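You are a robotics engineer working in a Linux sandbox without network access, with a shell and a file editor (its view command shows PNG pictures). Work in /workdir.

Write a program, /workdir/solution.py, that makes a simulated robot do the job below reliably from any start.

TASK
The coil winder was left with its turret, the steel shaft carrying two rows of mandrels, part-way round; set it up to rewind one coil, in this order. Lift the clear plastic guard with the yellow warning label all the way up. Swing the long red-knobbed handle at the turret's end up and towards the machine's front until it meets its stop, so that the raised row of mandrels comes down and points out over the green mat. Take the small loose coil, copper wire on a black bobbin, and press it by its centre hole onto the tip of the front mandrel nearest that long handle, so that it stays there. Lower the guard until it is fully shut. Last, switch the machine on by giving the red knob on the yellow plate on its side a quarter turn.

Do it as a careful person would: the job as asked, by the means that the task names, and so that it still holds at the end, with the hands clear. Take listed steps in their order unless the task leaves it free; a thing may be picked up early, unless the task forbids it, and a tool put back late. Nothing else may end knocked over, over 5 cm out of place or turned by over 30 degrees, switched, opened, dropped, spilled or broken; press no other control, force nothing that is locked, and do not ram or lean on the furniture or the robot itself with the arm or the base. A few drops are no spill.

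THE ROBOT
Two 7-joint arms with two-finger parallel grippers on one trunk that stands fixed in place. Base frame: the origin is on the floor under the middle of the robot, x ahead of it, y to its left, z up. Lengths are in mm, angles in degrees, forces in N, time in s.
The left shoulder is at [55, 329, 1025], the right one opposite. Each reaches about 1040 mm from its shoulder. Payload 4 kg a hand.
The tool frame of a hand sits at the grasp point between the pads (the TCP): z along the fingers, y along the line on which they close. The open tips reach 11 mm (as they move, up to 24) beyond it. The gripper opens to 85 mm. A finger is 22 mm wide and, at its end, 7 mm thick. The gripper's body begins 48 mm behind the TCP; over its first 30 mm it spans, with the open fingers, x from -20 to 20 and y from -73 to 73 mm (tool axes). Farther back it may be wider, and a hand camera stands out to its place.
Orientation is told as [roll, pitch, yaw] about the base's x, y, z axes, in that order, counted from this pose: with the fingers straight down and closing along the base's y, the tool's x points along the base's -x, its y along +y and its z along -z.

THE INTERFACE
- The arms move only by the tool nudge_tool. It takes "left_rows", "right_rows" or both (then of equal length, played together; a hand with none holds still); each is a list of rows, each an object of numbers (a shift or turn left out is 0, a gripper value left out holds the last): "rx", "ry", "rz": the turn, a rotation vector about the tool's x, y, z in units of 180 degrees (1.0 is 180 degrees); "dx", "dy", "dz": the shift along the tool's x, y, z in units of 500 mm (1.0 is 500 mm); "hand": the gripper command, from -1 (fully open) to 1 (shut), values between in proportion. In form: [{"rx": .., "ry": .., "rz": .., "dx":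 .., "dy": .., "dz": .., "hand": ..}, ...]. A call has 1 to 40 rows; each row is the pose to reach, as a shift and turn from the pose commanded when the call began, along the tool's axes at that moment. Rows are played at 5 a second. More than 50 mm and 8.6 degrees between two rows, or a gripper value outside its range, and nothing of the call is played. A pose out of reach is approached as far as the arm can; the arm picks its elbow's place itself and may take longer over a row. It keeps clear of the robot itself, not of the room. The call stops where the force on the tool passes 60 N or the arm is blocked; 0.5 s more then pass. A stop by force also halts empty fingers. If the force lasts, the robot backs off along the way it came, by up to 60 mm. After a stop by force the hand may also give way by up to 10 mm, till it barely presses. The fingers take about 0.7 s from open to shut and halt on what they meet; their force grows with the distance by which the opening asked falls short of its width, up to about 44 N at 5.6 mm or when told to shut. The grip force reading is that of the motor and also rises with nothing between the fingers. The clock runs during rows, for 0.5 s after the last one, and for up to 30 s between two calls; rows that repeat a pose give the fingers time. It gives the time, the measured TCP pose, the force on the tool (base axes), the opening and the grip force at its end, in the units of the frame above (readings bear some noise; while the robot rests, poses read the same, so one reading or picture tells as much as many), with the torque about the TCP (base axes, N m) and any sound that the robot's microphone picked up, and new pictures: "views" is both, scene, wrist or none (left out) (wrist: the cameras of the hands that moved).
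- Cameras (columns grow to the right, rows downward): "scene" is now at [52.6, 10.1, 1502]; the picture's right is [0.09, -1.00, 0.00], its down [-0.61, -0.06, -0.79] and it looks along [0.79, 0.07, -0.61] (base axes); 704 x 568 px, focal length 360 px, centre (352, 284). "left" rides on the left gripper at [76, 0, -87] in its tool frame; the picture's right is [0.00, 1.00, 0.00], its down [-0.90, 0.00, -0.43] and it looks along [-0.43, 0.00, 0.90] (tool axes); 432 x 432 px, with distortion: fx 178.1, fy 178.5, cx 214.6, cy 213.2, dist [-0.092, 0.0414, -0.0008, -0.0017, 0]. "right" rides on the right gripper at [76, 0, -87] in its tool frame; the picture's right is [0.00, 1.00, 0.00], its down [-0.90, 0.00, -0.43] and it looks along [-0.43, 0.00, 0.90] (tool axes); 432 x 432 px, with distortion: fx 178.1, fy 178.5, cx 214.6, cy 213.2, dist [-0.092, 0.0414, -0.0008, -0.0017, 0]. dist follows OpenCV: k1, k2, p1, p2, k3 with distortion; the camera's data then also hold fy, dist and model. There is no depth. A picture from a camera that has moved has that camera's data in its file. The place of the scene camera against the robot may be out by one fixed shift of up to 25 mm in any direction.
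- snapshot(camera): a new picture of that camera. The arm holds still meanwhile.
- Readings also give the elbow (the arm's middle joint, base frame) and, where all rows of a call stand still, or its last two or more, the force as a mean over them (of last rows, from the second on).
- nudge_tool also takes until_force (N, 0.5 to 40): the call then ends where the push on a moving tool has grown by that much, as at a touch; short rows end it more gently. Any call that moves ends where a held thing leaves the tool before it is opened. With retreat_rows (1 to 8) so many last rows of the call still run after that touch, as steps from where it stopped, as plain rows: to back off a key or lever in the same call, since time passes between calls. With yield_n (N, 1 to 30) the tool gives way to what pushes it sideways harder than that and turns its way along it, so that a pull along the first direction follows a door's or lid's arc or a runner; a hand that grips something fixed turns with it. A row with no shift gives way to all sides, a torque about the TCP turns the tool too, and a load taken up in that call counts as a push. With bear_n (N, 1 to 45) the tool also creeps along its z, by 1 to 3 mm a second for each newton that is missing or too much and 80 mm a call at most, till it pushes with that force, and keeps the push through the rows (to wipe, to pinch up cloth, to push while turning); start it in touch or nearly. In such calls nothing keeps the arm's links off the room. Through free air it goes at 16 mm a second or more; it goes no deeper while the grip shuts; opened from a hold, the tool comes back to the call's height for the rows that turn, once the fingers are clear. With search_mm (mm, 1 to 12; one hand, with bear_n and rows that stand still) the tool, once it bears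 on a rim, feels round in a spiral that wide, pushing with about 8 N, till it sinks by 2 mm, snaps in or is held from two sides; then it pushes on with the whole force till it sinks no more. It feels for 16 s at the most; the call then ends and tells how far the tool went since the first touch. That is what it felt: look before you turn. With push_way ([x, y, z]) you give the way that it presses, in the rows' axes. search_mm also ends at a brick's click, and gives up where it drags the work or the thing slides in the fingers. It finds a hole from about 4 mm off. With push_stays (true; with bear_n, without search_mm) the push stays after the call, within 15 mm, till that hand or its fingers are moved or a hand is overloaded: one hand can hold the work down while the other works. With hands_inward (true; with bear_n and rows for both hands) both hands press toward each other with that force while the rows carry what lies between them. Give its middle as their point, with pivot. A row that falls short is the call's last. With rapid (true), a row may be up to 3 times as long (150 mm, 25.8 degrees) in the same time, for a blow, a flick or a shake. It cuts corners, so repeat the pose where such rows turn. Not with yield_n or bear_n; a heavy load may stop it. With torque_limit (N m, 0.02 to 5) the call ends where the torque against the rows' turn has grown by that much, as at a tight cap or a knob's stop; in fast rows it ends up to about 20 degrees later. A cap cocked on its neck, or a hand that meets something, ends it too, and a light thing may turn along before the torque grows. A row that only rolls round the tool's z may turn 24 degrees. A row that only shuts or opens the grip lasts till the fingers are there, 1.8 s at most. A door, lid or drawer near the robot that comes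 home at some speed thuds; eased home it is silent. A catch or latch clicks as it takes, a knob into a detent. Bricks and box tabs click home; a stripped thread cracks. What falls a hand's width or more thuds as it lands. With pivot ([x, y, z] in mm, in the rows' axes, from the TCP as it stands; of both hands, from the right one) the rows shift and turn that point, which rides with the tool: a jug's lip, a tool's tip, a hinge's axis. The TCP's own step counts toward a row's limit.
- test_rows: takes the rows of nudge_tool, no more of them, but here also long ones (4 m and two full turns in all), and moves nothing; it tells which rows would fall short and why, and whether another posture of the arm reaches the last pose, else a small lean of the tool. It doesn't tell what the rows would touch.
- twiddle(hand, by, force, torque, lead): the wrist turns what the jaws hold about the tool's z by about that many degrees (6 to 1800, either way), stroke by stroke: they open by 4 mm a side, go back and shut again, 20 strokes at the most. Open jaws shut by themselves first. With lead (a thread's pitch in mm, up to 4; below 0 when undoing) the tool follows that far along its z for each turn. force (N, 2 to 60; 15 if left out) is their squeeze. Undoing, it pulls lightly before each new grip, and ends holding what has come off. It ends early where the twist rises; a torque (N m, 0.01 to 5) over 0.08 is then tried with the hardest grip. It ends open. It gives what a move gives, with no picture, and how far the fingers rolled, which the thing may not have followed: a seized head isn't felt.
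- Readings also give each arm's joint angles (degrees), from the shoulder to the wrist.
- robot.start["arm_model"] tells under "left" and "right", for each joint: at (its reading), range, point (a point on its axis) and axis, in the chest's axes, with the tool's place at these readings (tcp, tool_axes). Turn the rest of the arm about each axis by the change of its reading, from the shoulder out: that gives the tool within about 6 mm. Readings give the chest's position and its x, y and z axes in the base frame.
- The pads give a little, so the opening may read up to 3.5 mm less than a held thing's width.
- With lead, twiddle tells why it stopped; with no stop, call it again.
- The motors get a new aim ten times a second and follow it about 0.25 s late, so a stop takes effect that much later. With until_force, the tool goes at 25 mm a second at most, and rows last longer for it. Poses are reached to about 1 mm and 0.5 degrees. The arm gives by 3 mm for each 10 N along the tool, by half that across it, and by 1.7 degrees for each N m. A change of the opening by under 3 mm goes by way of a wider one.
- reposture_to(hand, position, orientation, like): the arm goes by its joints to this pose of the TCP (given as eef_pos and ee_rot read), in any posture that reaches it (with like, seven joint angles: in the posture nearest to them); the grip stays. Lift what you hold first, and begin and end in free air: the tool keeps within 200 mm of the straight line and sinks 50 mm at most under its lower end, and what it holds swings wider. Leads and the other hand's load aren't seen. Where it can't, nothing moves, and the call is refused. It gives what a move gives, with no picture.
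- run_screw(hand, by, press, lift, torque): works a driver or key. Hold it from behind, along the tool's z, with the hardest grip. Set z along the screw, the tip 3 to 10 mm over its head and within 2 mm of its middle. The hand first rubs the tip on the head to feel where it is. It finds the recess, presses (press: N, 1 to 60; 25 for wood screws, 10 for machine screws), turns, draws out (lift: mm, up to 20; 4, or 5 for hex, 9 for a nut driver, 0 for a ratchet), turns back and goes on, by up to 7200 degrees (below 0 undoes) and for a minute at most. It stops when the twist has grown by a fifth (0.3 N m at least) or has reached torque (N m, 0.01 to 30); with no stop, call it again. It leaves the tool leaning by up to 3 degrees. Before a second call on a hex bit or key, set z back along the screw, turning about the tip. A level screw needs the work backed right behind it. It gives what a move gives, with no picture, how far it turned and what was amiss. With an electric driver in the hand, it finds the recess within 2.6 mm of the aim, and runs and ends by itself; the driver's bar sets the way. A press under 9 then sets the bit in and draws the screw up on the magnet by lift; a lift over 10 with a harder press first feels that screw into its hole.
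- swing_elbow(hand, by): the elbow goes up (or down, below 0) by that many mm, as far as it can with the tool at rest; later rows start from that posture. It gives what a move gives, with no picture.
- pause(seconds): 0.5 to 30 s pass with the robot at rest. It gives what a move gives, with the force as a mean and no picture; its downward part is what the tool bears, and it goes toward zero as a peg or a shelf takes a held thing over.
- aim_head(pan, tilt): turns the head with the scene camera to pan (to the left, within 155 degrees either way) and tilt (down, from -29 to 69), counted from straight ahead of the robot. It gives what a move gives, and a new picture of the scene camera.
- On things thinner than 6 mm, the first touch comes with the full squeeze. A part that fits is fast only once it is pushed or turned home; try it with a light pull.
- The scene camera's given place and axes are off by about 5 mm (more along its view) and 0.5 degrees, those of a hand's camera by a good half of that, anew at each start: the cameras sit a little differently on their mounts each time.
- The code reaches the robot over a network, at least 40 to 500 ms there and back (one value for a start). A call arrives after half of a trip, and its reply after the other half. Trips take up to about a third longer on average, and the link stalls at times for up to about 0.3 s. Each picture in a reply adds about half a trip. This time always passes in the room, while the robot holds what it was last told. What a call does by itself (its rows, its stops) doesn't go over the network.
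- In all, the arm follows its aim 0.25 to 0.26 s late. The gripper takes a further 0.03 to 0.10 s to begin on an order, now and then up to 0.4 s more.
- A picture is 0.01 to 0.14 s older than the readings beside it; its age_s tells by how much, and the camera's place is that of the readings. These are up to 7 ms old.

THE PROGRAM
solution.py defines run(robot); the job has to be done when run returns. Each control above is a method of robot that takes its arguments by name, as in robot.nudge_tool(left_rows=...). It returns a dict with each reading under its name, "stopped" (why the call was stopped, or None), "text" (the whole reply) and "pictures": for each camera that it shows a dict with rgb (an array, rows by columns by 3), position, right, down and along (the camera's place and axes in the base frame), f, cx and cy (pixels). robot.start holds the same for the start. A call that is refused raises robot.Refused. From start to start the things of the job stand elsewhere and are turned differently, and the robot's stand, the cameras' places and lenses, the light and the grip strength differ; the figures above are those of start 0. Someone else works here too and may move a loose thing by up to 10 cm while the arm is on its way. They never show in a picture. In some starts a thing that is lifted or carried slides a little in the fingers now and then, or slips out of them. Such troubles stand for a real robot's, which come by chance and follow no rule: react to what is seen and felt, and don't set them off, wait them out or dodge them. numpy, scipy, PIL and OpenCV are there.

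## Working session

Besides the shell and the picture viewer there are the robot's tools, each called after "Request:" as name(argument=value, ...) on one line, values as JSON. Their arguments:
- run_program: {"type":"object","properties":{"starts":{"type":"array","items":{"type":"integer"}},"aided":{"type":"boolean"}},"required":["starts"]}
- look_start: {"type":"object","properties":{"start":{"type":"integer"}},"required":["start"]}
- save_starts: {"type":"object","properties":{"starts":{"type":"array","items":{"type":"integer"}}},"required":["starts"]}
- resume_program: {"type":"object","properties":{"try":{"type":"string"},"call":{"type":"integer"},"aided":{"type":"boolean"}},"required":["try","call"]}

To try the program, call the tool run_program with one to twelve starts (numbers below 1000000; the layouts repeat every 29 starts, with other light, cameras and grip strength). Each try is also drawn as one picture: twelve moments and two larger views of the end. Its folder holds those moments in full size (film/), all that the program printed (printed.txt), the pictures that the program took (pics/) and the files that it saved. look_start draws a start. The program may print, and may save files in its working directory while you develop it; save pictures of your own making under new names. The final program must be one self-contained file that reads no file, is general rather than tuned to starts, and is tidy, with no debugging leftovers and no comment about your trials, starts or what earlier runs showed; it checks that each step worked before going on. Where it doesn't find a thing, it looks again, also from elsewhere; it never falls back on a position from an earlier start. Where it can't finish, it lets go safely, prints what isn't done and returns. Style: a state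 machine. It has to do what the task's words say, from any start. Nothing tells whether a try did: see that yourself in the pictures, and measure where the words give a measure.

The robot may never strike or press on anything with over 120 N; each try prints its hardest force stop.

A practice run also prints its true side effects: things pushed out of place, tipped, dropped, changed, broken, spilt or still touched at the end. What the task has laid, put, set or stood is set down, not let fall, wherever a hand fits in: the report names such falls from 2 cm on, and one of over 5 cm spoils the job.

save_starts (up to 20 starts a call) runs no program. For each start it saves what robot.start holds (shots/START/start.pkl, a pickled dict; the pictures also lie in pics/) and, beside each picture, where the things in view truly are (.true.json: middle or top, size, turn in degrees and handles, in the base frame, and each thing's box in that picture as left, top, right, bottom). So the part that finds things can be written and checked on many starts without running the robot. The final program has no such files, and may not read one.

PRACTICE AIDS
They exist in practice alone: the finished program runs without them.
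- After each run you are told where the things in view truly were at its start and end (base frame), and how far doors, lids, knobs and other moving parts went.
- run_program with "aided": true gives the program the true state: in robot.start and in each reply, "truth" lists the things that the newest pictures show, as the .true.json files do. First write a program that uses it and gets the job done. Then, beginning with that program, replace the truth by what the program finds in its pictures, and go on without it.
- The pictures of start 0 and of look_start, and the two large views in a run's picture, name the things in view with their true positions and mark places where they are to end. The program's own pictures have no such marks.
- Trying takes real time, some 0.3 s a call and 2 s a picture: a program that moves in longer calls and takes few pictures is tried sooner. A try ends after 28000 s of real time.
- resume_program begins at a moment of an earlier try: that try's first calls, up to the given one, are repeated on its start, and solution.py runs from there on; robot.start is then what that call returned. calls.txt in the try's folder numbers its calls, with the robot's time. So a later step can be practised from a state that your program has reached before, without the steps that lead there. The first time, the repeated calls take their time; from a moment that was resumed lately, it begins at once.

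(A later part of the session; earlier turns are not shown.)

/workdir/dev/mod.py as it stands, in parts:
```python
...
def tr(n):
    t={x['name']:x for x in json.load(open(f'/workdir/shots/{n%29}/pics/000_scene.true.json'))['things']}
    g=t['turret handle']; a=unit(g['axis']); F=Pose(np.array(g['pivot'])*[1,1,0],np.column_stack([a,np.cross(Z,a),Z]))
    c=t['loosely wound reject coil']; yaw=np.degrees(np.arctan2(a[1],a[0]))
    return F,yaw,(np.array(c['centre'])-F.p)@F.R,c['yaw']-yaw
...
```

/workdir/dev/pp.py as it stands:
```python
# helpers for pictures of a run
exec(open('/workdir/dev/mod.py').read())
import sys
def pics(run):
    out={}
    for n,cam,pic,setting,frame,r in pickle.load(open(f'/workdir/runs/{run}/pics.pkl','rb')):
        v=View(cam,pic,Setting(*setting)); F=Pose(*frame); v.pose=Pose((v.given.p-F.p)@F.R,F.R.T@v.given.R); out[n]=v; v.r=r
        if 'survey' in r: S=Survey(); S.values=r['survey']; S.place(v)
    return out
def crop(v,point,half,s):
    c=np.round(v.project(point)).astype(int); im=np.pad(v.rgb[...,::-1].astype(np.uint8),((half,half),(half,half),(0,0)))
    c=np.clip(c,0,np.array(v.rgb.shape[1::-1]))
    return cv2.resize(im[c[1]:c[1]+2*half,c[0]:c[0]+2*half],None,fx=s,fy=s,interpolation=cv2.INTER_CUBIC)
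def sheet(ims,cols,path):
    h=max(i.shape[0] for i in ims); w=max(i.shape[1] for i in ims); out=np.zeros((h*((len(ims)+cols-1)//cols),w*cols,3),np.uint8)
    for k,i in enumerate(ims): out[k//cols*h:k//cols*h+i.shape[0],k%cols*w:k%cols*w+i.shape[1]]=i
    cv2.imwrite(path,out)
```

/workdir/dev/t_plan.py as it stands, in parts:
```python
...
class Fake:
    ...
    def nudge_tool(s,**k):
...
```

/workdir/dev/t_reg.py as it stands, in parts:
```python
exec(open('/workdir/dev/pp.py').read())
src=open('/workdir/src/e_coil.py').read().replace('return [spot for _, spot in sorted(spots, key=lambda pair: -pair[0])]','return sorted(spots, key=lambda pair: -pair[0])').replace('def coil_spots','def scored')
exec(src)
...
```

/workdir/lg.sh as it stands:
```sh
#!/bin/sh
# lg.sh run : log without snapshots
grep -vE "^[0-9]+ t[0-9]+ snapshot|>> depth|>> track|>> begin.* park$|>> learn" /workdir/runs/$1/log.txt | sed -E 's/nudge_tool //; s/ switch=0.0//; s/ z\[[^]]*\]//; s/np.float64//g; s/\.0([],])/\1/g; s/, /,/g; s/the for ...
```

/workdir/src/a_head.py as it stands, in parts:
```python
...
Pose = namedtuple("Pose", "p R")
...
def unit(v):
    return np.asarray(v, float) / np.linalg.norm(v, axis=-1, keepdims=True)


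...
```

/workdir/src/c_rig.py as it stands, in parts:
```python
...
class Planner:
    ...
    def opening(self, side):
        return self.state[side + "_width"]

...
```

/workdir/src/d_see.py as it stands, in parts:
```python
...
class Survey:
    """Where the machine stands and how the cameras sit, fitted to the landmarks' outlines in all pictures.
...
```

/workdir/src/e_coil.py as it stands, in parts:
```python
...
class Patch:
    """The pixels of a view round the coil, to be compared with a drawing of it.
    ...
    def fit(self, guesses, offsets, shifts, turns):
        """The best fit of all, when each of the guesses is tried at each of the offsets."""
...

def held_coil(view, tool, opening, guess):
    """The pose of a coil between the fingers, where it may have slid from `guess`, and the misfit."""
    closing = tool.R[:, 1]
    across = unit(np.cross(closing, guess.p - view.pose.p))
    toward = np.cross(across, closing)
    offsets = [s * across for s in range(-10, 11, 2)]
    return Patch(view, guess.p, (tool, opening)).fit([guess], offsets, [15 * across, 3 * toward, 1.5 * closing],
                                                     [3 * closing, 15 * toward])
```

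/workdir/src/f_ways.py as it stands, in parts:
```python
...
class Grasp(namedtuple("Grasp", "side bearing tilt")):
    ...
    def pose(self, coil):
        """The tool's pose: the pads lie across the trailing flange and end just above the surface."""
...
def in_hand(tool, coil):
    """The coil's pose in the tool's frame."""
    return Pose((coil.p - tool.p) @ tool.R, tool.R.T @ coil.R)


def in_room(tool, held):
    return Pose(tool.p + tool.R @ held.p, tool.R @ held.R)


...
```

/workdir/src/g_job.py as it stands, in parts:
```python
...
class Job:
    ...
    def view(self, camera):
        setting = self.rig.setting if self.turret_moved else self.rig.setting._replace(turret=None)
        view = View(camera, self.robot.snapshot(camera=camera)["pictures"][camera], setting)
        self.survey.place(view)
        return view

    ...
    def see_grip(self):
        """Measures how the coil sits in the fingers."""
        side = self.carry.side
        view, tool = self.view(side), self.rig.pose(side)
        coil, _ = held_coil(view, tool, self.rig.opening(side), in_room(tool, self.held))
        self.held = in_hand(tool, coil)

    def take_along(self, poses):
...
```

Request:
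run_program(starts=[24,25,27,22], aided=true)

```text
start 24: the program ran to its end; ended at 319 s after 115 calls; force stops 0; side effects: none; picture: runs/026_start24/film.png
truly, at the start (base frame, mm): clear winder guard middle [920.0, -41.0, 1077.0], turned to -0.0 degrees (shut 0.0, open 100.0); turret handle middle [908.0, 132.0, 972.0], turned to 80.0 degrees (shut 0.0, open 180.0); loosely wound reject coil middle [604.0, 392.0, 719.0], turned 0.0 degrees; sixth side A mandrel top [674.0, 185.0, 1083.0], turned -180.0 degrees; main switch middle [562.0, -175.0, 945.0], turned to 0.0 degrees (shut 0.0, open 90.0); sixth winding flyer middle [674.0, -44.0, 1007.0], turned to 0.0 degrees (shut 0.0, open 360.0)
truly, at the end (base frame, mm): clear winder guard middle [920.0, -136.0, 1247.0], turned to 100.0 degrees (shut 0.0, open 100.0); turret handle middle [908.0, 133.0, 973.0], turned to 0.0 degrees (shut 0.0, open 180.0); loosely wound reject coil middle [674.0, 251.0, 937.0], turned 0.0 degrees; sixth side A mandrel top [674.0, 252.0, 941.0], turned -180.0 degrees; main switch middle [562.0, -175.0, 945.0], turned to 0.0 degrees (shut 0.0, open 90.0); open tin of degreasing paste middle [-400.0, -620.0, 876.0], turned -180.0 degrees
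truly, parts that move: clear winder guard turns from 0 (shut) to 100 (open) degrees: -0 at the start, -0 to 100 on the way, 100 at the end; turret handle turns from 0 (shut) to 180 (open) degrees: 80 at the start, -0 to 80 on the way, 0 at the end; main switch turns from 0 (shut) to 90 (open) degrees: 0 at the start, 0 to 0 on the way, 0 at the end; sixth winding flyer turns from 0 (shut) to 360 (open) degrees: 0 at the start, 0 to 0 on the way, 0 at the end; fifth winding flyer turns from 0 (shut) to 360 (open) degrees: 0 at the start, 0 to 0 on the way, 0 at the end; fourth winding flyer turns from 0 (shut) to 360 (open) degrees: 0 at the start, 0 to 0 on the way, 0 at the end; third winding flyer turns from 0 (shut) to 360 (open) degrees: 0 at the start, 0 to 0 on the way, 0 at the end; second winding flyer turns from 0 (shut) to 360 (open) degrees: 0 at the start, 0 to 0 on the way, 0 at the end
DROP at {'k': 2, 's': 0.8215836031679367, 'n': 3} [-299.8, 309.0, 822.1]
Trouble with taking the coil: the coil slipped out of the fingers
Done: the turret is at its stop, the coil on its mandrel, the guard shut and the machine on.
frame [900.62, 135.27, 0.14, 79.82] calls 115 cpu 51

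start 25: the program ran to its end; ended at 507 s after 192 calls; force stops 0; side effects: none; picture: runs/026_start25/film.png
truly, at the start (base frame, mm): clear winder guard middle [920.0, -41.0, 1077.0], turned to -0.0 degrees (shut 0.0, open 100.0); turret handle middle [908.0, 132.0, 972.0], turned to 80.0 degrees (shut 0.0, open 180.0); loosely wound reject coil middle [615.0, 383.0, 719.0], turned -163.0 degrees; sixth side A mandrel top [674.0, 185.0, 1083.0], turned -180.0 degrees; main switch middle [562.0, -175.0, 945.0], turned to 0.0 degrees (shut 0.0, open 90.0); sixth winding flyer middle [674.0, -44.0, 1007.0], turned to 0.0 degrees (shut 0.0, open 360.0)
truly, at the end (base frame, mm): clear winder guard middle [920.0, -136.0, 1247.0], turned to 100.0 degrees (shut 0.0, open 100.0); turret handle middle [908.0, 133.0, 973.0], turned to 0.0 degrees (shut 0.0, open 180.0); loosely wound reject coil middle [674.0, 251.0, 937.0], turned -89.0 degrees; sixth side A mandrel top [674.0, 252.0, 941.0], turned -180.0 degrees; main switch middle [562.0, -175.0, 945.0], turned to 0.0 degrees (shut 0.0, open 90.0); open tin of degreasing paste middle [-400.0, -620.0, 876.0], turned -180.0 degrees
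truly, parts that move: clear winder guard turns from 0 (shut) to 100 (open) degrees: -0 at the start, -0 to 100 on the way, 100 at the end; turret handle turns from 0 (shut) to 180 (open) degrees: 80 at the start, 0 to 80.4 on the way, 0 at the end; main switch turns from 0 (shut) to 90 (open) degrees: 0 at the start, 0 to 0 on the way, 0 at the end; sixth winding flyer turns from 0 (shut) to 360 (open) degrees: 0 at the start, 0 to 0 on the way, 0 at the end; fifth winding flyer turns from 0 (shut) to 360 (open) degrees: 0 at the start, 0 to 0 on the way, 0 at the end; fourth winding flyer turns from 0 (shut) to 360 (open) degrees: 0 at the start, 0 to 0 on the way, 0 at the end; third winding flyer turns from 0 (shut) to 360 (open) degrees: 0 at the start, 0 to 0 on the way, 0 at the end; second winding flyer turns from 0 (shut) to 360 (open) degrees: 0 at the start, 0 to 0 on the way, 0 at the end
DROP at {'k': 2, 's': 0.42908689687678864, 'n': 3} [-299.5, 295.8, 805.1]
Trouble with taking the coil: the coil slipped out of the fingers
Trouble with making sure that the coil is home: the coil is not fast on the mandrel
Done: the turret is at its stop, the coil on its mandrel, the guard shut and the machine on.
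frame [900.54, 135.44, 0.13, 79.92] calls 192 cpu 56

start 27: the program ran to its end; ended at 307 s after 122 calls; force stops 0; side effects: none; picture: runs/026_start27/film.png
truly, at the start (base frame, mm): clear winder guard middle [970.0, -141.0, 1077.0], turned to -0.0 degrees (shut 0.0, open 100.0); turret handle middle [958.0, 32.0, 972.0], turned to 80.0 degrees (shut 0.0, open 180.0); loosely wound reject coil middle [638.0, 227.0, 719.0], turned 103.0 degrees; sixth side A mandrel top [724.0, 85.0, 1083.0], turned -180.0 degrees; main switch middle [612.0, -275.0, 945.0], turned to 0.0 degrees (shut 0.0, open 90.0); sixth winding flyer middle [724.0, -144.0, 1007.0], turned to 0.0 degrees (shut 0.0, open 360.0)
truly, at the end (base frame, mm): clear winder guard middle [970.0, -236.0, 1247.0], turned to 100.0 degrees (shut 0.0, open 100.0); turret handle middle [958.0, 33.0, 973.0], turned to 0.1 degrees (shut 0.0, open 180.0); loosely wound reject coil middle [724.0, 152.0, 937.0], turned 180.0 degrees; sixth side A mandrel top [724.0, 152.0, 941.0], turned -180.0 degrees; main switch middle [612.0, -275.0, 945.0], turned to 0.0 degrees (shut 0.0, open 90.0)
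truly, parts that move: clear winder guard turns from 0 (shut) to 100 (open) degrees: -0 at the start, -0 to 100 on the way, 100 at the end; turret handle turns from 0 (shut) to 180 (open) degrees: 80 at the start, 0 to 80 on the way, 0.1 at the end; main switch turns from 0 (shut) to 90 (open) degrees: 0 at the start, 0 to 0 on the way, 0 at the end; sixth winding flyer turns from 0 (shut) to 360 (open) degrees: 0 at the start, 0 to 0 on the way, 0 at the end; fifth winding flyer turns from 0 (shut) to 360 (open) degrees: 0 at the start, 0 to 0 on the way, 0 at the end; fourth winding flyer turns from 0 (shut) to 360 (open) degrees: 0 at the start, 0 to 0 on the way, 0 at the end; third winding flyer turns from 0 (shut) to 360 (open) degrees: 0 at the start, 0 to 0 on the way, 0 at the end; second winding flyer turns from 0 (shut) to 360 (open) degrees: 0 at the start, 0 to 0 on the way, 0 at the end
DROP at {'k': 3, 's': 0.637824719622731, 'n': 4} [-292.4, 199.2, 895.6]
Trouble with taking the coil: the coil slipped out of the fingers
Done: the turret is at its stop, the coil on its mandrel, the guard shut and the machine on.
frame [949.35, 35.93, 0.15, 79.98] calls 122 cpu 27

start 22: the program ran to its end; ended at 246 s after 99 calls; force stops 0; side effects: none; picture: runs/026_start22/film.png
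truly, at the start (base frame, mm): clear winder guard middle [920.0, -141.0, 1077.0], turned to -0.0 degrees (shut 0.0, open 100.0); turret handle middle [908.0, 32.0, 972.0], turned to 80.0 degrees (shut 0.0, open 180.0); loosely wound reject coil middle [606.0, 346.0, 719.0], turned 169.0 degrees; sixth side A mandrel top [674.0, 85.0, 1083.0], turned -180.0 degrees; main switch middle [562.0, -275.0, 945.0], turned to 0.0 degrees (shut 0.0, open 90.0); sixth winding flyer middle [674.0, -144.0, 1007.0], turned to 0.0 degrees (shut 0.0, open 360.0)
truly, at the end (base frame, mm): clear winder guard middle [920.0, -236.0, 1247.0], turned to 100.0 degrees (shut 0.0, open 100.0); turret handle middle [908.0, 33.0, 973.0], turned to 0.0 degrees (shut 0.0, open 180.0); loosely wound reject coil middle [674.0, 151.0, 937.0], turned 180.0 degrees; sixth side A mandrel top [674.0, 152.0, 941.0], turned -180.0 degrees; main switch middle [562.0, -275.0, 945.0], turned to 0.0 degrees (shut 0.0, open 90.0)
truly, parts that move: clear winder guard turns from 0 (shut) to 100 (open) degrees: -0 at the start, -0 to 100 on the way, 100 at the end; turret handle turns from 0 (shut) to 180 (open) degrees: 80 at the start, -0 to 80 on the way, 0 at the end; main switch turns from 0 (shut) to 90 (open) degrees: 0 at the start, 0 to 0 on the way, 0 at the end; sixth winding flyer turns from 0 (shut) to 360 (open) degrees: 0 at the start, 0 to 0 on the way, 0 at the end; fifth winding flyer turns from 0 (shut) to 360 (open) degrees: 0 at the start, 0 to 0 on the way, 0 at the end; fourth winding flyer turns from 0 (shut) to 360 (open) degrees: 0 at the start, 0 to 0 on the way, 0 at the end; third winding flyer turns from 0 (shut) to 360 (open) degrees: 0 at the start, 0 to 0 on the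 way, 0 at the end; second winding flyer turns from 0 (shut) to 360 (open) degrees: 0 at the start, 0 to 0 on the way, 0 at the end
DROP at {'k': 3, 's': 0.9603787320336687, 'n': 4} [-261.0, 221.1, 933.0]
Done: the turret is at its stop, the coil on its mandrel, the guard shut and the machine on.
frame [900.14, 35.26, 0.14, 79.72] calls 99 cpu 19
```

```bash
cd /workdir && ./lg.sh 026_start25 220 | awk '/swing_turret/{f=1} f' | head -150
```

```text
  >> swing_turret (4.1s) ======== -> FIND_COIL
  >> gauge (0.0s) coil None ['s'] each [None]
  >> coil_spots (0.2s) [[-290,246,710]]
66 t195 travel left ok calls 3 routes 1 cpu 1 wanted 32 gap 33 ease 50 p[-392,267,772] q[-73,83,-35,138,-136,52,-90]
  >> begin (0.6s) Move #1 left  merit 32.6 
  >> coil_spots (0.1s) [[-298,248,710],[-124,204,710]]
  >> fit (0.8s) [-286.3,248.8,719.5] x[0.96,0.28,0] misfit 0.15
  >> fit (0.8s) [-286.3,248.8,719.5] x[0.96,0.28,0] misfit 0.15
  >> find_coil (2.6s) ======== -> TAKE_COIL
68 t200 left rows2 p[-391.4,267,771.9] F[-0.4,0.1,0.1] T[0.01,-0.03,0.01] w43.9  guard=100.0 handle=0.0 coil=[-285.3,248.3,719],-163,0
72 t215 travel left ok calls 4 routes 1 cpu 1 wanted 32 gap 19 ease 50 p[-302,303,797] q[-64,87,-81,77,41,64,75]
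  >> begin (2.3s) Delivery #12  Delivery(grasp=Grasp(side='left',bearing=0,tilt=45),roll=array([0.,0.,1.])) merit 19.2 
  >> fit (0.0s) [-285.5,249.2,719.5] x[0.96,0.27,0] misfit 0.06
74 t218 left rows9 p[-286.6,254.4,747.6] F[0.2,0.2,-0.5] T[0.01,-0.01,-0.02] w43.9  guard=100.0 handle=0.0 coil=[-285.3,248.3,719],-163,0
  >> fit (0.0s) [-285.6,249.1,719.5] x[0.96,0.29,0] misfit 0.05
76 t219 left rows2 p[-287.6,255.6,746.8] F[0.6,0.4,0] T[0.01,-0,0] w43.9  guard=100.0 handle=0.0 coil=[-285.3,248.3,719],-163,0
77 t220 left rows5 p[-287.8,255.9,735.3] F[0.4,1,0.4] T[0.03,-0.01,0.02] w43.9  guard=100.0 handle=0.0 coil=[-285.3,248.3,719],-163,0
78 t222 left rows2 p[-287.8,256.1,735.4] F[-0.3,-0.5,0.5] T[-0,-0.02,-0.03] w25.6  guard=100.0 handle=0.0 coil=[-285.3,248.3,720],-163,0
79 t223 left rows2 p[-287.4,255.6,746.7] F[0.2,0.2,0] T[0.02,-0.01,-0.02] w25.6  guard=100.0 handle=0.0 coil=[-285.3,247.3,731],-163,1
80 t225 left rows6 p[-301.6,301.9,796] F[-0.8,-0.7,-0.6] T[-0.03,-0.05,0] w25.6  guard=100.0 handle=0.0 coil=[-299.2,294.4,780],-163,0
  >> fit (0.1s) [-300.1,294.9,781.1] x[0.96,0.29,-0.01] misfit 0.13
  >> see_grip (0.1s) [-5.5,0.5,15.6] x[-0.01,-1,-0]
82 t226 left rows3 p[-301,302.9,820] F[0.1,0.3,-0.4] T[0.01,-0.01,-0.01] w25.6  guard=100.0 handle=0.0 coil=[-298.2,294.4,804],-163,1
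83 t227 left rows2 p[-300.9,302.6,819.9] F[0.3,0.2,0.1] T[0.01,0.03,-0.03] w34.4  guard=100.0 handle=0.0 coil=[-275.3,283.3,722],156,90
84 t229 left rows2 p[-300.9,302.6,819.9] F[0.6,0.7,-0.8] T[0.02,0.03,0.01] w0.1  guard=100.0 handle=0.0 coil=[-275.3,283.3,722],156,90
85 t230 left rows3 p[-301.8,302.8,850.1] F[0.5,-0.6,-1.2] T[-0.03,-0.01,0.04] w0.1  guard=100.0 handle=0.0 coil=[-275.3,283.3,722],156,90
  !! take_coil: the coil slipped out of the fingers
87 t238 travel left ok calls 2 routes 1 cpu 0 wanted 32 gap 323 ease 68 p[-809,613,1172] q[-147,45,-128,97,64,94,124]
  >> gauge (0.0s) coil None ['s'] each [None]
  >> coil_spots (0.1s) [[-274,284,710]]
89 t240 left rows2 p[-808.3,613.4,1172.3] F[0.5,-0.1,-0.4] T[-0.02,-0.03,0] w44.0  guard=100.0 handle=0.0 coil=[-275.3,283.3,722],156,90
92 t250 travel left ok calls 3 routes 1 cpu 1 wanted 32 gap 36 ease 88 p[-378,308,771] q[-86,88,-48,131,38,-32,99]
  >> begin (0.6s) Move #1 left  merit 35.6 
  >> coil_spots (0.1s) [[-278,284,710],[-102,164,710],[-266,106,800],[-298,72,710]]
  >> fit (0.9s) [-278.9,284.2,722.8] x[-0,-0,-1] misfit 0.50
  >> fit (0.9s) [-278.9,284.2,722.8] x[-0,-0,-1] misfit 0.50
  >> find_coil (3.2s) ======== -> TAKE_COIL
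95 t260 travel left ok calls 2 routes 1 cpu 0 wanted 32 gap 328 ease 34 p[-807,614,1174] q[-161,33,-121,97,50,77,136]
98 t271 travel left ok calls 3 routes 1 cpu 1 wanted 32 gap 16 ease 76 p[-284,277,816] q[-20,49,-21,78,20,56,-68]
  >> begin (3.4s) Shift #54  Shift(grasp=Grasp(side='left',bearing=180,tilt=0),place=(-300,330)) merit 16.3 
  >> fit (0.0s) [-274,284.1,722.8] x[-0,-0,-1] misfit 0.31
100 t273 left rows9 p[-278.1,274.3,746.9] F[-0.1,-0.2,0.6] T[-0.01,0,-0.02] w44.0  guard=100.0 handle=0.0 coil=[-275.3,283.3,722],156,90
  >> fit (0.0s) [-273.6,284.6,722.8] x[-0,-0,-1] misfit 0.47
102 t275 left rows2 p[-276.3,277.6,746.3] F[0.1,-0.2,1] T[0.04,0.02,0.01] w44.0  guard=100.0 handle=0.0 coil=[-275.3,283.3,722],156,90
103 t276 left rows6 p[-277.1,276.4,733.1] F[0.1,0.1,-0.8] T[0.01,-0,0.05] w44.0  guard=100.0 handle=0.0 coil=[-275.3,283.3,722],156,90
104 t278 left rows2 p[-277.1,275.8,734.1] F[0.4,0.9,2.1] T[0.01,0.04,-0.04] w25.8  guard=100.0 handle=0.0 coil=[-274.3,282.3,722],157,90
105 t279 left rows2 p[-278.3,276.7,744.1] F[-0.4,0.1,-0.3] T[-0.03,0.01,0.01] w25.8  guard=100.0 handle=0.0 coil=[-275.3,283.3,732],157,90
106 t280 left rows6 p[-276.2,276.2,816.3] F[0.6,0.5,0.4] T[-0.01,-0.02,0.04] w25.8  guard=100.0 handle=0.0 coil=[-273.3,283.3,804],157,90
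107 t284 left rows15 p[-308.6,330.3,815.7] F[-0.8,0.5,-0.6] T[0.01,-0,-0.06] w25.8  guard=100.0 handle=0.0 coil=[-301.2,330.4,804],92,90
108 t285 left rows2 p[-309.1,329,816] F[-0.5,0.7,-0.6] T[-0,-0.02,0.03] w25.8  guard=100.0 handle=0.0 coil=[-302.2,329.4,804],91,90
109 t287 left rows6 p[-310,330.5,745.9] F[-0.7,-0.4,0.1] T[0.04,-0,0] w25.8  guard=100.0 handle=0.0 coil=[-303.2,330.4,734],91,90
110 t289 left rows10 p[-308.2,329.3,734.1] F[0,0,0.1] T[-0.02,-0.01,-0.03] w25.8 {'until_force': 4} STOP force guard=100.0 handle=0.0 coil=[-301.2,329.4,722],91,90
111 t290 left rows2 p[-308.2,329.3,734.1] F[0.7,0.2,0] T[-0.01,0.01,-0.05] w44.2  guard=100.0 handle=0.0 coil=[-301.2,329.4,722],91,90
112 t293 left rows9 p[-309.8,330.3,816] F[-0,-0.2,0.7] T[0.02,0.02,0.02] w44.2  guard=100.0 handle=0.0 coil=[-301.2,329.4,722],91,90
  >> take_coil (3.6s) ======== -> FIND_COIL
114 t300 travel left ok calls 2 routes 1 cpu 0 wanted 32 gap 328 ease 45 p[-809,613,1177] q[-157,36,-123,96,54,82,133]
  >> gauge (0.0s) coil None ['s'] each [None]
  >> coil_spots (0.1s) [[-300,328,710]]
117 t308 travel left ok calls 2 routes 1 cpu 0 wanted 32 gap 36 ease 76 p[-403,351,768] q[-92,85,-46,128,56,-25,83]
  >> begin (0.5s) Move #1 left  merit 35.5 
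  >> coil_spots (0.1s) [[-294,330,710],[-262,120,800],[-302,74,710],[-122,196,710]]
  >> fit (0.8s) [-302,329.6,721.7] x[-0.02,1,0] misfit 0.20
  >> fit (0.8s) [-302.1,329.6,721.7] x[-0.02,1,0] misfit 0.23
  >> find_coil (2.9s) ======== -> TAKE_COIL
119 t314 travel left ok calls 1 routes 1 cpu 0 wanted 18 gap 19 ease 24 p[-370,327,798] q[-60,57,-48,137,-15,-43,56]
  >> begin (0.8s) Delivery #1  Delivery(grasp=Grasp(side='left',bearing=0,tilt=45),roll=array([-0.,-0.,-1.])) merit 19.2 
  >> fit (0.0s) [-300.8,329.6,721.7] x[-0.02,1,0] misfit 0.20
121 t317 left rows9 p[-317.8,329.3,746.1] F[0.2,-0.4,0.3] T[-0.01,0.06,-0.02] w44.2  guard=100.0 handle=0.0 coil=[-301.2,329.4,722],91,90
  >> fit (0.0s) [-300.5,329.3,721.7] x[-0.02,1,0] misfit 0.46
123 t318 left rows2 p[-318,329.1,747.2] F[0.2,-0.2,0.6] T[-0.02,-0.01,0.02] w44.2  guard=100.0 handle=0.0 coil=[-301.2,329.4,722],91,90
124 t320 left rows6 p[-318.1,327.7,734.8] F[0.2,0.4,-0.5] T[-0.01,-0.01,0] w44.2  guard=100.0 handle=0.0 coil=[-301.2,329.4,722],91,90
125 t321 left rows2 p[-318.2,327.8,734.9] F[-0.9,0.6,0.3] T[0.03,-0.01,0] w25.8  guard=100.0 handle=0.0 coil=[-300.2,328.4,722],93,90
126 t322 left rows2 p[-318.7,328.9,746.7] F[0.4,-0.2,-0.1] T[-0.01,0,-0.01] w25.8  guard=100.0 handle=0.0 coil=[-301.2,329.4,734],93,90
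127 t324 left rows6 p[-365.9,328.6,799] F[1,0.1,-1.1] T[0.01,-0.02,-0.02] w25.8  guard=100.0 handle=0.0 coil=[-348.2,329.5,786],93,90
  >> fit (0.0s) [-346.4,329,778.8] x[-0.05,1,-0.01] misfit 0.32
  >> see_grip (0.1s) [-0.6,-0.1,28] x[-0.03,-1,-0.01]
129 t326 left rows5 p[-367.6,327,848.7] F[0.6,-0.1,0.3] T[-0.03,-0.01,0.02] w25.8  guard=100.0 handle=0.0 coil=[-350.2,327.5,836],93,90
130 t332 left rows26 p[-269.4,235.3,936.9] F[0.1,-0.1,-0.3] T[0.03,-0.01,0.01] w25.8  guard=100.0 handle=0.0 coil=[-256.4,217.3,937],83,88
131 t333 left rows5 p[-239.6,182.9,937] F[0.3,0.2,-0.7] T[0,0,-0.01] w25.8  guard=100.0 handle=0.0 coil=[-226.5,165.2,937],98,88
  >> take_coil (1.0s) ======== -> PRESS_COIL
  >> fit (0.0s) [-218,164.7,936.8] x[-0,-0.03,1] misfit 0.91
  >> see_grip (0.1s) [-2.3,0.2,28.2] x[0.02,-1,0.01]
133 t335 left rows5 p[-246.4,163.9,936] F[-0.4,0,0.1] T[-0.04,0.01,0.02] w25.8  guard=100.0 handle=0.0 coil=[-234.5,146.3,936],86,87
134 t336 left rows3 p[-247.3,163.1,937] F[0.4,0.3,-0.4] T[-0.01,0,-0.04] w25.8  guard=100.0 handle=0.0 coil=[-235.5,145.3,938],86,87
135 t339 left rows33 p[-246.7,153.7,936.6] F[-0.3,0.8,0.5] T[-0.01,0,0.02] w25.8 {'until_force': 4} STOP force guard=100.0 handle=-0.0 coil=[-234.5,135.3,937],88,87
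136 t356 left rows4 p[-253.2,153.3,935.1] F[-0.5,9,2.4] T[-0.02,-0.06,0.17] w25.8 {'bear_n': 22,'search_mm': 7} guard=100.0 handle=-0.0 coil=[-240.5,135.3,936],93,87
137 t359 left rows11 p[-253.3,192.4,934.9] F[0.3,-0.2,0.2] T[-0.02,0,0] w25.8  guard=100.0 handle=0.0 coil=[-241.4,174.3,936],88,87
  >> fit (0.1s) [-230.2,172.2,935.3] x[0,0.01,1] misfit 1.01
  >> see_grip (0.1s) [-2.9,0.1,30.6] x[0.01,-1,0.01]
139 t361 left rows6 p[-250.7,163.5,935.6] F[-0.2,-0.4,-0.5] T[0.02,-0.01,0.03] w25.8  guard=100.0 handle=0.0 coil=[-237.5,146.3,936],92,87
140 t362 left rows3 p[-249.5,162.6,937.6] F[-1,-0.3,0.6] T[0.01,-0,-0.03] w25.8  guard=100.0 handle=0.0 coil=[-236.5,145.3,938],92,87
141 t365 left rows33 p[-251,152.6,936.6] F[0,0.5,-0.8] T[-0.02,-0.02,0] w25.8 {'until_force': 4} STOP force guard=100.0 handle=-0.0 coil=[-237.5,135.3,937],93,87
142 t374 left rows4 p[-257.7,133,936.8] F[-0.8,1.3,-0.7] T[0.06,0.06,0.01] w25.8 {'bear_n': 22,'search_mm': 7} STOP it sank and bears again,or is held from guard=100.0 handle=0.0 coil=[-243.5,116.3,937],95,88
143 t378 left rows33 p[-256.9,133,936] F[0,2.1,0.8] T[0.04,0.01,0.04] w25.8 {'until_force': 28} STOP force guard=100.0 handle=-0.0 coil=[-243.5,116.3,936],95,88
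144 t379 left rows2 p[-256.1,132.2,936.2] F[0.2,-0.9,-0.5] T[-0.04,0,-0.01] w44.6  guard=100.0 handle=0.0 coil=[-243.5,118.3,927],-112,91
145 t382 left rows11 p[-256.2,176.5,935.7] F[0.6,-0,-0.8] T[0.01,-0.01,-0.01] w44.6  | heard: thud,thud guard=100.0 handle=0.0 coil=[-342.5,127.4,719],49,180
146 t384 left rows5 p[-294.8,210.3,935] F[-0.8,0.1,0.3] T[-0.02,-0.04,-0.01] w44.6  guard=100.0 handle=0.0 coil=[-342.5,127.4,719],49,180
  >> press_coil (0.2s) ======== -> CHECK_COIL
149 t395 travel left ok calls 3 routes 1 cpu 1 wanted 32 gap 328 ease 54 p[-809,612,1177] q[-9,-20,53,99,29,65,153]
  >> gauge (0.0s) coil None ['s'] each [None]
153 t405 travel left ok calls 3 routes 1 cpu 1 wanted 26 gap 90 ease 34 p[-337,165,971] q[-63,58,-54,140,38,-49,93]
  >> begin (0.7s) Move #3 left  merit 35.3 
  >> gauge (0.0s) coil None ['l'] each [None]
  !! check_coil: the coil is not fast on the mandrel
157 t416 travel left ok calls 3 routes 1 cpu 1 wanted 32 gap 328 ease 55 p[-808,613,1174] q[-153,40,-125,97,58,87,129]
  >> gauge (0.0s) coil None ['s'] each [None]
  >> coil_spots (0.2s) [[-344,126,710]]
161 t428 travel left ok calls 3 routes 1 cpu 1 wanted 21 gap 46 ease 26 p[-445,105,771] q[-106,-78,-152,141,-52,-56,-84]
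  >> begin (0.9s) Move #2 left  merit 28.0 
  >> coil_spots (0.1s) [[-342,126,710],[-264,66,710]]
  >> fit (0.8s) [-341.9,127.5,719.5] x[0.66,0.75,0] misfit 0.31
  >> fit (0.8s) [-341.9,127.5,719.5] x[0.66,0.75,0] misfit 0.30
  >> find_coil (3.3s) ======== -> TAKE_COIL
167 t455 travel left ok calls 5 routes 1 cpu 7 wanted 32 gap 19 ease 44 p[-383,164,796] q[-49,53,-39,131,38,-18,31]
  >> begin (7.2s) Delivery #0  Delivery(grasp=Grasp(side='left',bearing=0,tilt=45),roll=array([0.,0.,1.])) merit 19.2 
  >> fit (0.0s) [-343,128.5,719.5] x[0.69,0.72,0] misfit 0.14
169 t457 left rows9 p[-347.5,133.7,746.4] F[-0.9,-0.3,-0.6] T[-0.01,0,-0.03] w44.6  guard=100.0 handle=0.0 coil=[-342.2,127.3,719],49,180
  >> fit (0.0s) [-343.4,128.1,719.5] x[0.61,0.79,0] misfit 0.20
171 t459 left rows3 p[-347.9,132.2,747.3] F[-0.3,-0.7,0.2] T[-0.03,0.01,0.04] w44.6  guard=100.0 handle=0.0 coil=[-342.2,127.3,719],49,180
172 t460 left rows6 p[-349,131.8,734.3] F[0.2,-0,0.9] T[0,0.01,0.01] w44.6  guard=100.0 handle=0.0 coil=[-342.2,127.3,719],49,180
173 t462 left rows2 p[-348.9,131.4,734.6] F[-0.9,-0.1,0.4] T[-0.04,0,0.01] w26.2  guard=100.0 handle=0.0 coil=[-342.3,126.3,720],51,180
174 t463 left rows2 p[-348.7,133.1,747.5] F[-0.3,-0.7,-0.3] T[0.01,-0,0.02] w26.2  guard=100.0 handle=0.0 coil=[-342.2,128.3,732],51,179
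175 t465 left rows6 p[-386.8,162.1,796.6] F[0.2,-0.1,-0.4] T[0.03,0.01,-0.06] w26.2  guard=100.0 handle=0.0 coil=[-380.2,157.4,781],51,179
  >> fit (0.1s) [-381.1,156.8,778.4] x[0.46,0.89,-0.03] misfit 0.37
  >> see_grip (0.1s) [-7.4,0.6,18.3] x[-0.15,-0.98,-0.12]
177 t466 left rows5 p[-387,162.1,851.4] F[-0.2,-0.1,-0.5] T[0.02,0.02,-0.01] w26.2  guard=100.0 handle=0.0 coil=[-380.2,157.4,836],51,180
178 t471 left rows21 p[-263.2,232.4,935.1] F[0.2,-0.1,0.3] T[-0.01,-0.01,-0.05] w26.2  guard=100.0 handle=0.0 coil=[-255,217.1,935],-6,90
179 t473 left rows5 p[-233.5,181,936.3] F[-0.2,0,-0.6] T[-0.01,-0.04,0.01] w26.2  guard=100.0 handle=0.0 coil=[-225.2,166.1,936],-24,89
  >> take_coil (7.4s) ======== -> PRESS_COIL
  >> fit (0.1s) [-225.4,169.4,937] x[0.01,-0.01,-1] misfit 0.72
  >> see_grip (0.1s) [-2.4,0.6,14] x[0,-1,0.01]
181 t475 left rows6 p[-232.4,156.9,936.6] F[-0.2,0.2,-0.2] T[0.01,0.02,-0.02] w26.2  guard=100.0 handle=0.0 coil=[-224.2,142.1,936],23,90
182 t476 left rows3 p[-235.3,156.2,936.3] F[0.9,0.7,0.5] T[-0.02,0,-0.02] w26.2  guard=100.0 handle=0.0 coil=[-227.2,141.1,937],-13,90
183 t478 left rows33 p[-234.1,147.1,937.4] F[-1.1,-0.2,-1] T[0.01,-0.02,-0.01] w26.2 {'until_force': 4} STOP force guard=100.0 handle=0.0 coil=[-226.2,132.1,937],-23,90
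184 t487 left rows4 p[-234.9,131.4,936.9] F[-0.7,0.7,-0.6] T[-0.05,0.01,-0.09] w26.2 {'bear_n': 22,'search_mm': 7} STOP it sank and bears again,or is held from guard=100.0 handle=0.0 coil=[-226.3,116.1,937],-80,89
185 t491 left rows33 p[-234.6,131.7,937.1] F[-0.5,2.9,-0.8] T[-0.01,0.03,0.01] w26.2 {'until_force': 28} STOP force guard=100.0 handle=0.0 coil=[-226.3,116.1,937],-9,90
186 t492 left rows2 p[-235.5,130.7,936.8] F[0.1,0.3,-0.1] T[-0.04,0.01,-0.02] w44.7  guard=100.0 handle=0.0 coil=[-226.3,116.1,937],-89,90
187 t495 left rows11 p[-234.6,175.4,935.8] F[1,-0.3,1.1] T[-0.02,-0.03,-0.05] w44.7  guard=100.0 handle=0.0 coil=[-226.3,116.1,937],-89,90
188 t496 left rows5 p[-269.8,211.9,937.3] F[-0.7,-0.4,0.3] T[0.01,0.01,-0.02] w44.7  guard=100.0 handle=0.0 coil=[-226.3,116.1,937],-89,90
  >> press_coil (0.1s) ======== -> CHECK_COIL
191 t507 travel left ok calls 3 routes 1 cpu 1 wanted 32 gap 328 ease 66 p[-809,613,1176] q[-148,43,-127,96,-118,-92,-55]
  >> gauge (0.0s) coil 20.4 ['s'] each [20.4]
  >> check_coil (0.7s) ======== -> SHUT_GUARD
```

```bash
cd /workdir && ./lg.sh 026_start22 200 | awk '/PRESS_COIL/{f=1} f' | head -30; grep -n "" runs/026_start22/calls.txt | sed -n 84,99p | cut -c1-160; grep -A12 -E "^--- (89|90|91|92) " runs/026_start22/texts.txt | grep -vE "elbow|joint|chest|right_|head" | cut -c1-300 | head -50
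```

```text
  >> take_coil (3.1s) ======== -> PRESS_COIL
  >> fit (0.0s) [-225,165.8,937.5] x[-1,-0.09,0] misfit 0.45
  >> see_grip (0.1s) [-5.2,0.6,15.5] x[-0.77,-0,-0.64]
87 t210 left rows5 p[-232.6,160.4,936.4] F[0.3,-0.2,0] T[0.01,0.03,-0.04] w23.8  guard=100.0 handle=0.0 coil=[-227.8,143.3,936],175,87
88 t211 left rows3 p[-231.5,159.2,936.6] F[0.2,0.2,-0.2] T[0,0.01,-0.01] w23.8  guard=100.0 handle=0.0 coil=[-226.8,142.3,936],175,87
89 t213 left rows33 p[-232.2,153.3,936.8] F[0.7,0.1,0.4] T[-0.01,0.01,0.03] w23.8 {'until_force': 4} STOP force guard=100.0 handle=-0.0 coil=[-226.8,136.3,936],175,87
90 t220 left rows4 p[-232.4,137.8,937.7] F[0.5,1,0.5] T[-0.05,0.03,0.01] w23.8 {'bear_n': 22,'search_mm': 7} STOP it sank and bears again,or is held from guard=100.0 handle=0.0 coil=[-225.9,121.3,937]
91 t224 left rows33 p[-231.6,132.6,936.9] F[0.7,2.3,0.3] T[-0.03,0.02,0.05] w23.8 {'until_force': 28} STOP force guard=100.0 handle=-0.0 coil=[-225.9,116.3,937],180,90
92 t228 left rows33 p[-231.6,132.6,936.8] F[0.2,3.6,0.7] T[-0.06,0.02,0.02] w23.8 {'until_force': 34} STOP force guard=100.0 handle=-0.0 coil=[-225.9,116.3,937],180,90
93 t230 left rows2 p[-231.7,131.2,937] F[-0.4,0,0.4] T[-0,-0.01,0.02] w44.2  guard=100.0 handle=0.0 coil=[-225.9,116.3,937],180,90
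94 t232 left rows11 p[-231.2,176.2,936.3] F[0.3,0.4,0.4] T[0.02,0.04,-0.01] w44.6  guard=100.0 handle=0.0 coil=[-225.9,116.3,937],180,90
95 t234 left rows5 p[-264.9,213.7,935.9] F[-0.1,0.1,-0.3] T[-0.03,-0.02,-0.01] w44.7  guard=100.0 handle=0.0 coil=[-225.9,116.3,937],180,90
  >> press_coil (0.1s) ======== -> CHECK_COIL
98 t246 travel left ok calls 3 routes 1 cpu 1 wanted 32 gap 328 ease 87 p[-794,714,1174] q[6,27,129,99,140,-74,39]
  >> gauge (0.0s) coil 20.7 ['s'] each [20.7]
  >> check_coil (0.6s) ======== -> SHUT_GUARD
84:84 206.2 s nudge_tool
85:85 207.8 s nudge_tool
86:86 207.9 s snapshot
87:87 209.5 s nudge_tool
88:88 210.7 s nudge_tool
89:89 212.8 s nudge_tool
90:90 220.1 s nudge_tool
91:91 224.4 s nudge_tool
92:92 228.3 s nudge_tool
93:93 229.5 s nudge_tool
94:94 232.2 s nudge_tool
95:95 233.8 s nudge_tool
96:96 238.0 s nudge_tool
97:97 242.0 s nudge_tool
98:98 245.8 s nudge_tool
99:99 245.8 s snapshot
--- 89 nudge_tool {'left_rows': [{'dx': -0.002083774037904633, 'dy': -1.6327934141559127e-05, 'dz': 0.0021750899494629716, 'rx': 9.634237408447431e-05, 'ry': 3.876146654558062e-05, 'rz': -0.0004850413533006943}, {'dx':
time: 212.8
left_eef_pos: [667.6, 188.0, 936.8]
left_ee_rot: [89.6, 0.1, -139.9]
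left_force: [0.7, 0.1, 0.4]
left_wrist_torque: [-0.01, 0.01, 0.03]
left_width: 23.8
left_gripper_force: 27.9
--
--- 90 nudge_tool {'left_rows': [{}, {}, {}, {}], 'bear_n': 22, 'push_way': [-0.6423033212674903, 0.006471789656839172, 0.7664232247442586], 'search_mm': 7}
time: 220.1
left_eef_pos: [667.4, 172.5, 937.7]
left_ee_rot: [89.6, 0.2, -134.3]
left_force: [0.5, 1.0, 0.5]
left_mean force: [-1.01, 12.61, 0.28]
left_wrist_torque: [-0.05, 0.03, 0.01]
left_width: 23.8
left_gripper_force: 27.8
--
--- 91 nudge_tool {'left_rows': [{'dx': -0.0016954653296584023, 'dy': -4.817373743501766e-06, 'dz': 0.0024716259416000027, 'rx': -0.00025121920839444814, 'ry': -0.00618293119086785, 'rz': -0.00011984514472418392}, {'dx
time: 224.4
left_eef_pos: [668.2, 167.3, 936.9]
left_ee_rot: [89.7, 0.3, -138.1]
left_force: [0.7, 2.3, 0.3]
left_wrist_torque: [-0.03, 0.02, 0.05]
left_width: 23.8
left_gripper_force: 27.6
--
--- 92 nudge_tool {'left_rows': [{'dx': -0.0019428061684804872, 'dy': 2.2024516110852886e-06, 'dz': 0.002454124209846451, 'rx': -0.00013228417352912394, 'ry': -0.0019611150239086934, 'rz': -0.00025437579349684743}, {'d
time: 228.3
left_eef_pos: [668.2, 167.3, 936.8]
left_ee_rot: [89.8, 0.2, -138.1]
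left_force: [0.2, 3.6, 0.7]
left_wrist_torque: [-0.06, 0.02, 0.02]
left_width: 23.8
left_gripper_force: 27.6
```

```bash
cd /workdir && cat > dev/t_held.py <<'E'
exec(open('/workdir/dev/pp.py').read())
def held2(view, tool, opening, guess, tw):
    closing = tool.R[:, 1]
    across = unit(np.cross(closing, guess.p - view.pose.p))
    toward = np.cross(across, closing)
    offsets = [s * across for s in range(-10, 11, 2)]
    return Patch(view, guess.p, (tool, opening)).fit([guess], offsets, [15 * across, tw * toward, 1.5 * closing], [3 * closing, 15 * toward])
for run in sys.argv[1:]:
    P=pics(run); n0=int(run.split('start')[1]); F,yaw=tr(n0)[:2]
    for n,v in P.items():
        if v.camera=='scene' or not v.r.get('held') or 'tools' not in v.r: continue
        T=v.r.get('truth'); T=(T['things'] if isinstance(T,dict) else T) or []
        c=[t for t in T if 'reject' in t['name']]
        if not c: continue
        c=c[0]; true=(np.array(c['centre'])-F.p)@F.R
        tool=Pose(*v.r['tools'][v.camera]); held=Pose(*v.r['held']); 
        # tool pose in true frame
        Fs=Survey(); Fs.values=v.r['survey']; Fs=Fs.frame
        tt=Pose((Fs.R@tool.p+Fs.p-F.p)@F.R, F.R.T@Fs.R@tool.R); th=(true-tt.p)@tt.R
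        out=f"{run} {n} true {th} prior err {(held.p-th)@held.R}"
        g=in_room(tool,Pose(th,held.R))
        for tw in (3,0.01):
            coil,m=held2(v,tool,v.r['widths'][v.camera],g,tw); h=in_hand(tool,coil)
            out+=f" | {(h.p-th)@held.R} m {m:.2f}"
        print(out,flush=True)
E
OMP_NUM_THREADS=1 python3 dev/t_held.py 025_start2{2,3,4,5,6,7} 026_start2{2,4,5,7}
```

```text
025_start22 81 true [-7.1 -0.4 15.3] prior err [0.5 0.4 0.2] | [ 0.1  0.8 -0.5] m 0.12 | [ 0.2  0.9 -0. ] m 0.12
025_start22 88 true [-6.4 -0.2 14.7] prior err [ 0.5  1.  -1.7] | [0.3 0.8 1.7] m 0.48 | [ 0.1  0.8 -0. ] m 0.48
025_start23 74 true [-5.2  0.4 17.2] prior err [ 1.4 -0.4  0.1] | [1.4 0.7 1.3] m 0.10 | [ 1.1  0.7 -0.1] m 0.10
025_start24 76 true [-6.3 -0.3 16.5] prior err [-0.3  1.1  0.4] | [-1.6  1.   1.1] m 0.11 | [-1.6  0.5 -0.1] m 0.11
025_start25 76 true [-5.   0.1 16.9] prior err [0.1 1.4 0.1] | [-0.1  1.7  1.8] m 0.11 | [-0.1  1.2 -0.2] m 0.11
025_start26 103 true [-4.9  0.4 18. ] prior err [-1.5  0.4  0.7] | [-1.  -0.8 -0.1] m 0.16 | [-1.  -0.8 -0.1] m 0.16
025_start26 107 true [-4.9  0.2 18.2] prior err [-1.2 -1.2 -0. ] | [-0.9 -0.3  1.3] m 0.57 | [-0.9 -0.3 -0.1] m 0.57
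025_start27 72 true [-6.2  0.4 17.2] prior err [0.4 0.9 0.1] | [ 0.1  0.9 -1.1] m 0.13 | [ 0.1  1.  -0.1] m 0.13
026_start22 79 true [-6.7 -0.4 16.5] prior err [0.4 0.4 0.3] | [ 0.   0.9 -0.2] m 0.13 | [ 0.1  0.9 -0. ] m 0.13
026_start22 86 true [-7.5 -0.9 16.7] prior err [-0.4  1.4  0.6] | [-1.   1.5  2.3] m 0.47 | [-1.1  1.5  0.1] m 0.47
026_start24 75 true [-5.7  0.1 17.9] prior err [ 0.1  2.  -0.1] | [-1.4  1.3  0.2] m 0.13 | [-1.3  1.1 -0.2] m 0.13
026_start24 99 true [-6.5 -0.4 16.1] prior err [0.7 0.4 0.1] | [ 0.5  1.3 -0.6] m 0.16 | [ 0.7  1.3 -0.1] m 0.16
026_start24 103 true [-6.7 -0.3 17.1] prior err [1.2 1.3 0.2] | [0.7 1.  1.6] m 0.60 | [ 0.6  1.1 -0.1] m 0.61
026_start25 81 true [-5.7 -0.2 16.9] prior err [-0.2  0.6  0.1] | [-0.7  0.7  0.9] m 0.13 | [-0.7  0.5 -0.1] m 0.13
026_start25 128 true [ 3.3 -0.6 21.7] prior err [-0.6 -0.2  0.1] | [-0.5 -7.2  1.7] m 0.32 | [-0.5  0.   0. ] m 0.40
026_start25 132 true [ 3.2 -0.  21.8] prior err [ 0.1 -7.   2.1] | [-0.4 -3.7 -0.6] m 0.87 | [-0.7 -0.4 -1.6] m 0.88
026_start25 138 true [ 3.9 -0.6 21.3] prior err [-0.8 -9.2  0.7] | [-1.  -5.8  0.1] m 0.99 | [-1.5 -0.3 -1.2] m 1.01
026_start25 176 true [-5.4 -0.4 16.7] prior err [-0.4 -1.6 -0.6] | [-1.1 -0.3  2.8] m 0.38 | [-0.9 -0.6  0.1] m 0.39
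026_start25 180 true [-4.6 -0.4 16.5] prior err [-0.8 -0.8  3.4] | [-0.9 -0.6 -4.6] m 0.72 | [-1.  -0.3  0. ] m 0.73
026_start27 72 true [-4.5 -0.1 18. ] prior err [-0.1  2.3  0.3] | [ 0.1  1.4 -2.1] m 0.13 | [ 0.   1.7 -0.2] m 0.13
026_start27 105 true [-5.2  0.1 15.7] prior err [-0.9 -0.1  0.7] | [-1.   0.1  2.7] m 0.61 | [-1.1  0.1  0.1] m 0.62
026_start27 109 true [-6.   0.5 15.2] prior err [-0.1 -0.2  1.7] | [-1.  -0.  -4.5] m 0.64 | [-0.4 -0.   0.1] m 0.67
```

```bash
cd /workdir && python3 - <<'E'
s=open('src/e_coil.py').read()
old=s[s.index('def held_coil'):]
new='''def held_coil(view, tool, opening, guess):
    """The pose of a coil between the fingers, as far as the camera can tell how it has slid from `guess`."""
    closing = tool.R[:, 1]
    across = unit(np.cross(closing, guess.p - view.pose.p))
    offsets = [s * across for s in range(-10, 11, 2)]
    turns = [3 * closing, 15 * np.cross(across, closing)]
    return Patch(view, guess.p, (tool, opening)).fit([guess], offsets, [15 * across, 1.5 * closing], turns)[0]
'''
s=s.replace(old,new)
open('src/e_coil.py','w').write(s)
s=open('src/g_job.py').read()
s=s.replace('''        coil, _ = held_coil(view, tool, self.rig.opening(side), in_room(tool, self.held))
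        self.held = in_hand(tool, coil)
''','''        self.held = in_hand(tool, held_coil(view, tool, self.rig.opening(side), in_room(tool, self.held)))
''')
open('src/g_job.py','w').write(s)
E
cat > solution.py <<'E'
import numpy as np
from scipy.spatial.transform import Rotation
def run(robot):
    s=robot.start
    def show(tag,r):
        T=r.get('truth'); T=(T['things'] if isinstance(T,dict) else T) or []
        print(tag,r['left_eef_pos'],r['left_force'],r.get('left_mean force'),r['left_width'],str(r['stopped'])[-50:],[t['centre'] for t in T if 'reject' in t['name']],[l for l in r['text'].splitlines() if 'heard' in l])
    def go(r,d,n,**k):
        R=Rotation.from_euler('xyz',r['left_ee_rot'],degrees=True).as_matrix()@np.diag([-1,1,-1])
        v=np.array(d,float)@R/500
        rows=[dict(zip(('dx','dy','dz'),(v*min(1,(i+1)/n)).tolist())) for i in range(n+3)]
        return robot.nudge_tool(left_rows=rows,**k)
    r=s
    for i in range(12):
        r=go(r,[0,1.0 if i<8 else 2,0],1); show(f'pull{i}',r)
E
```

```text
(no output)
```

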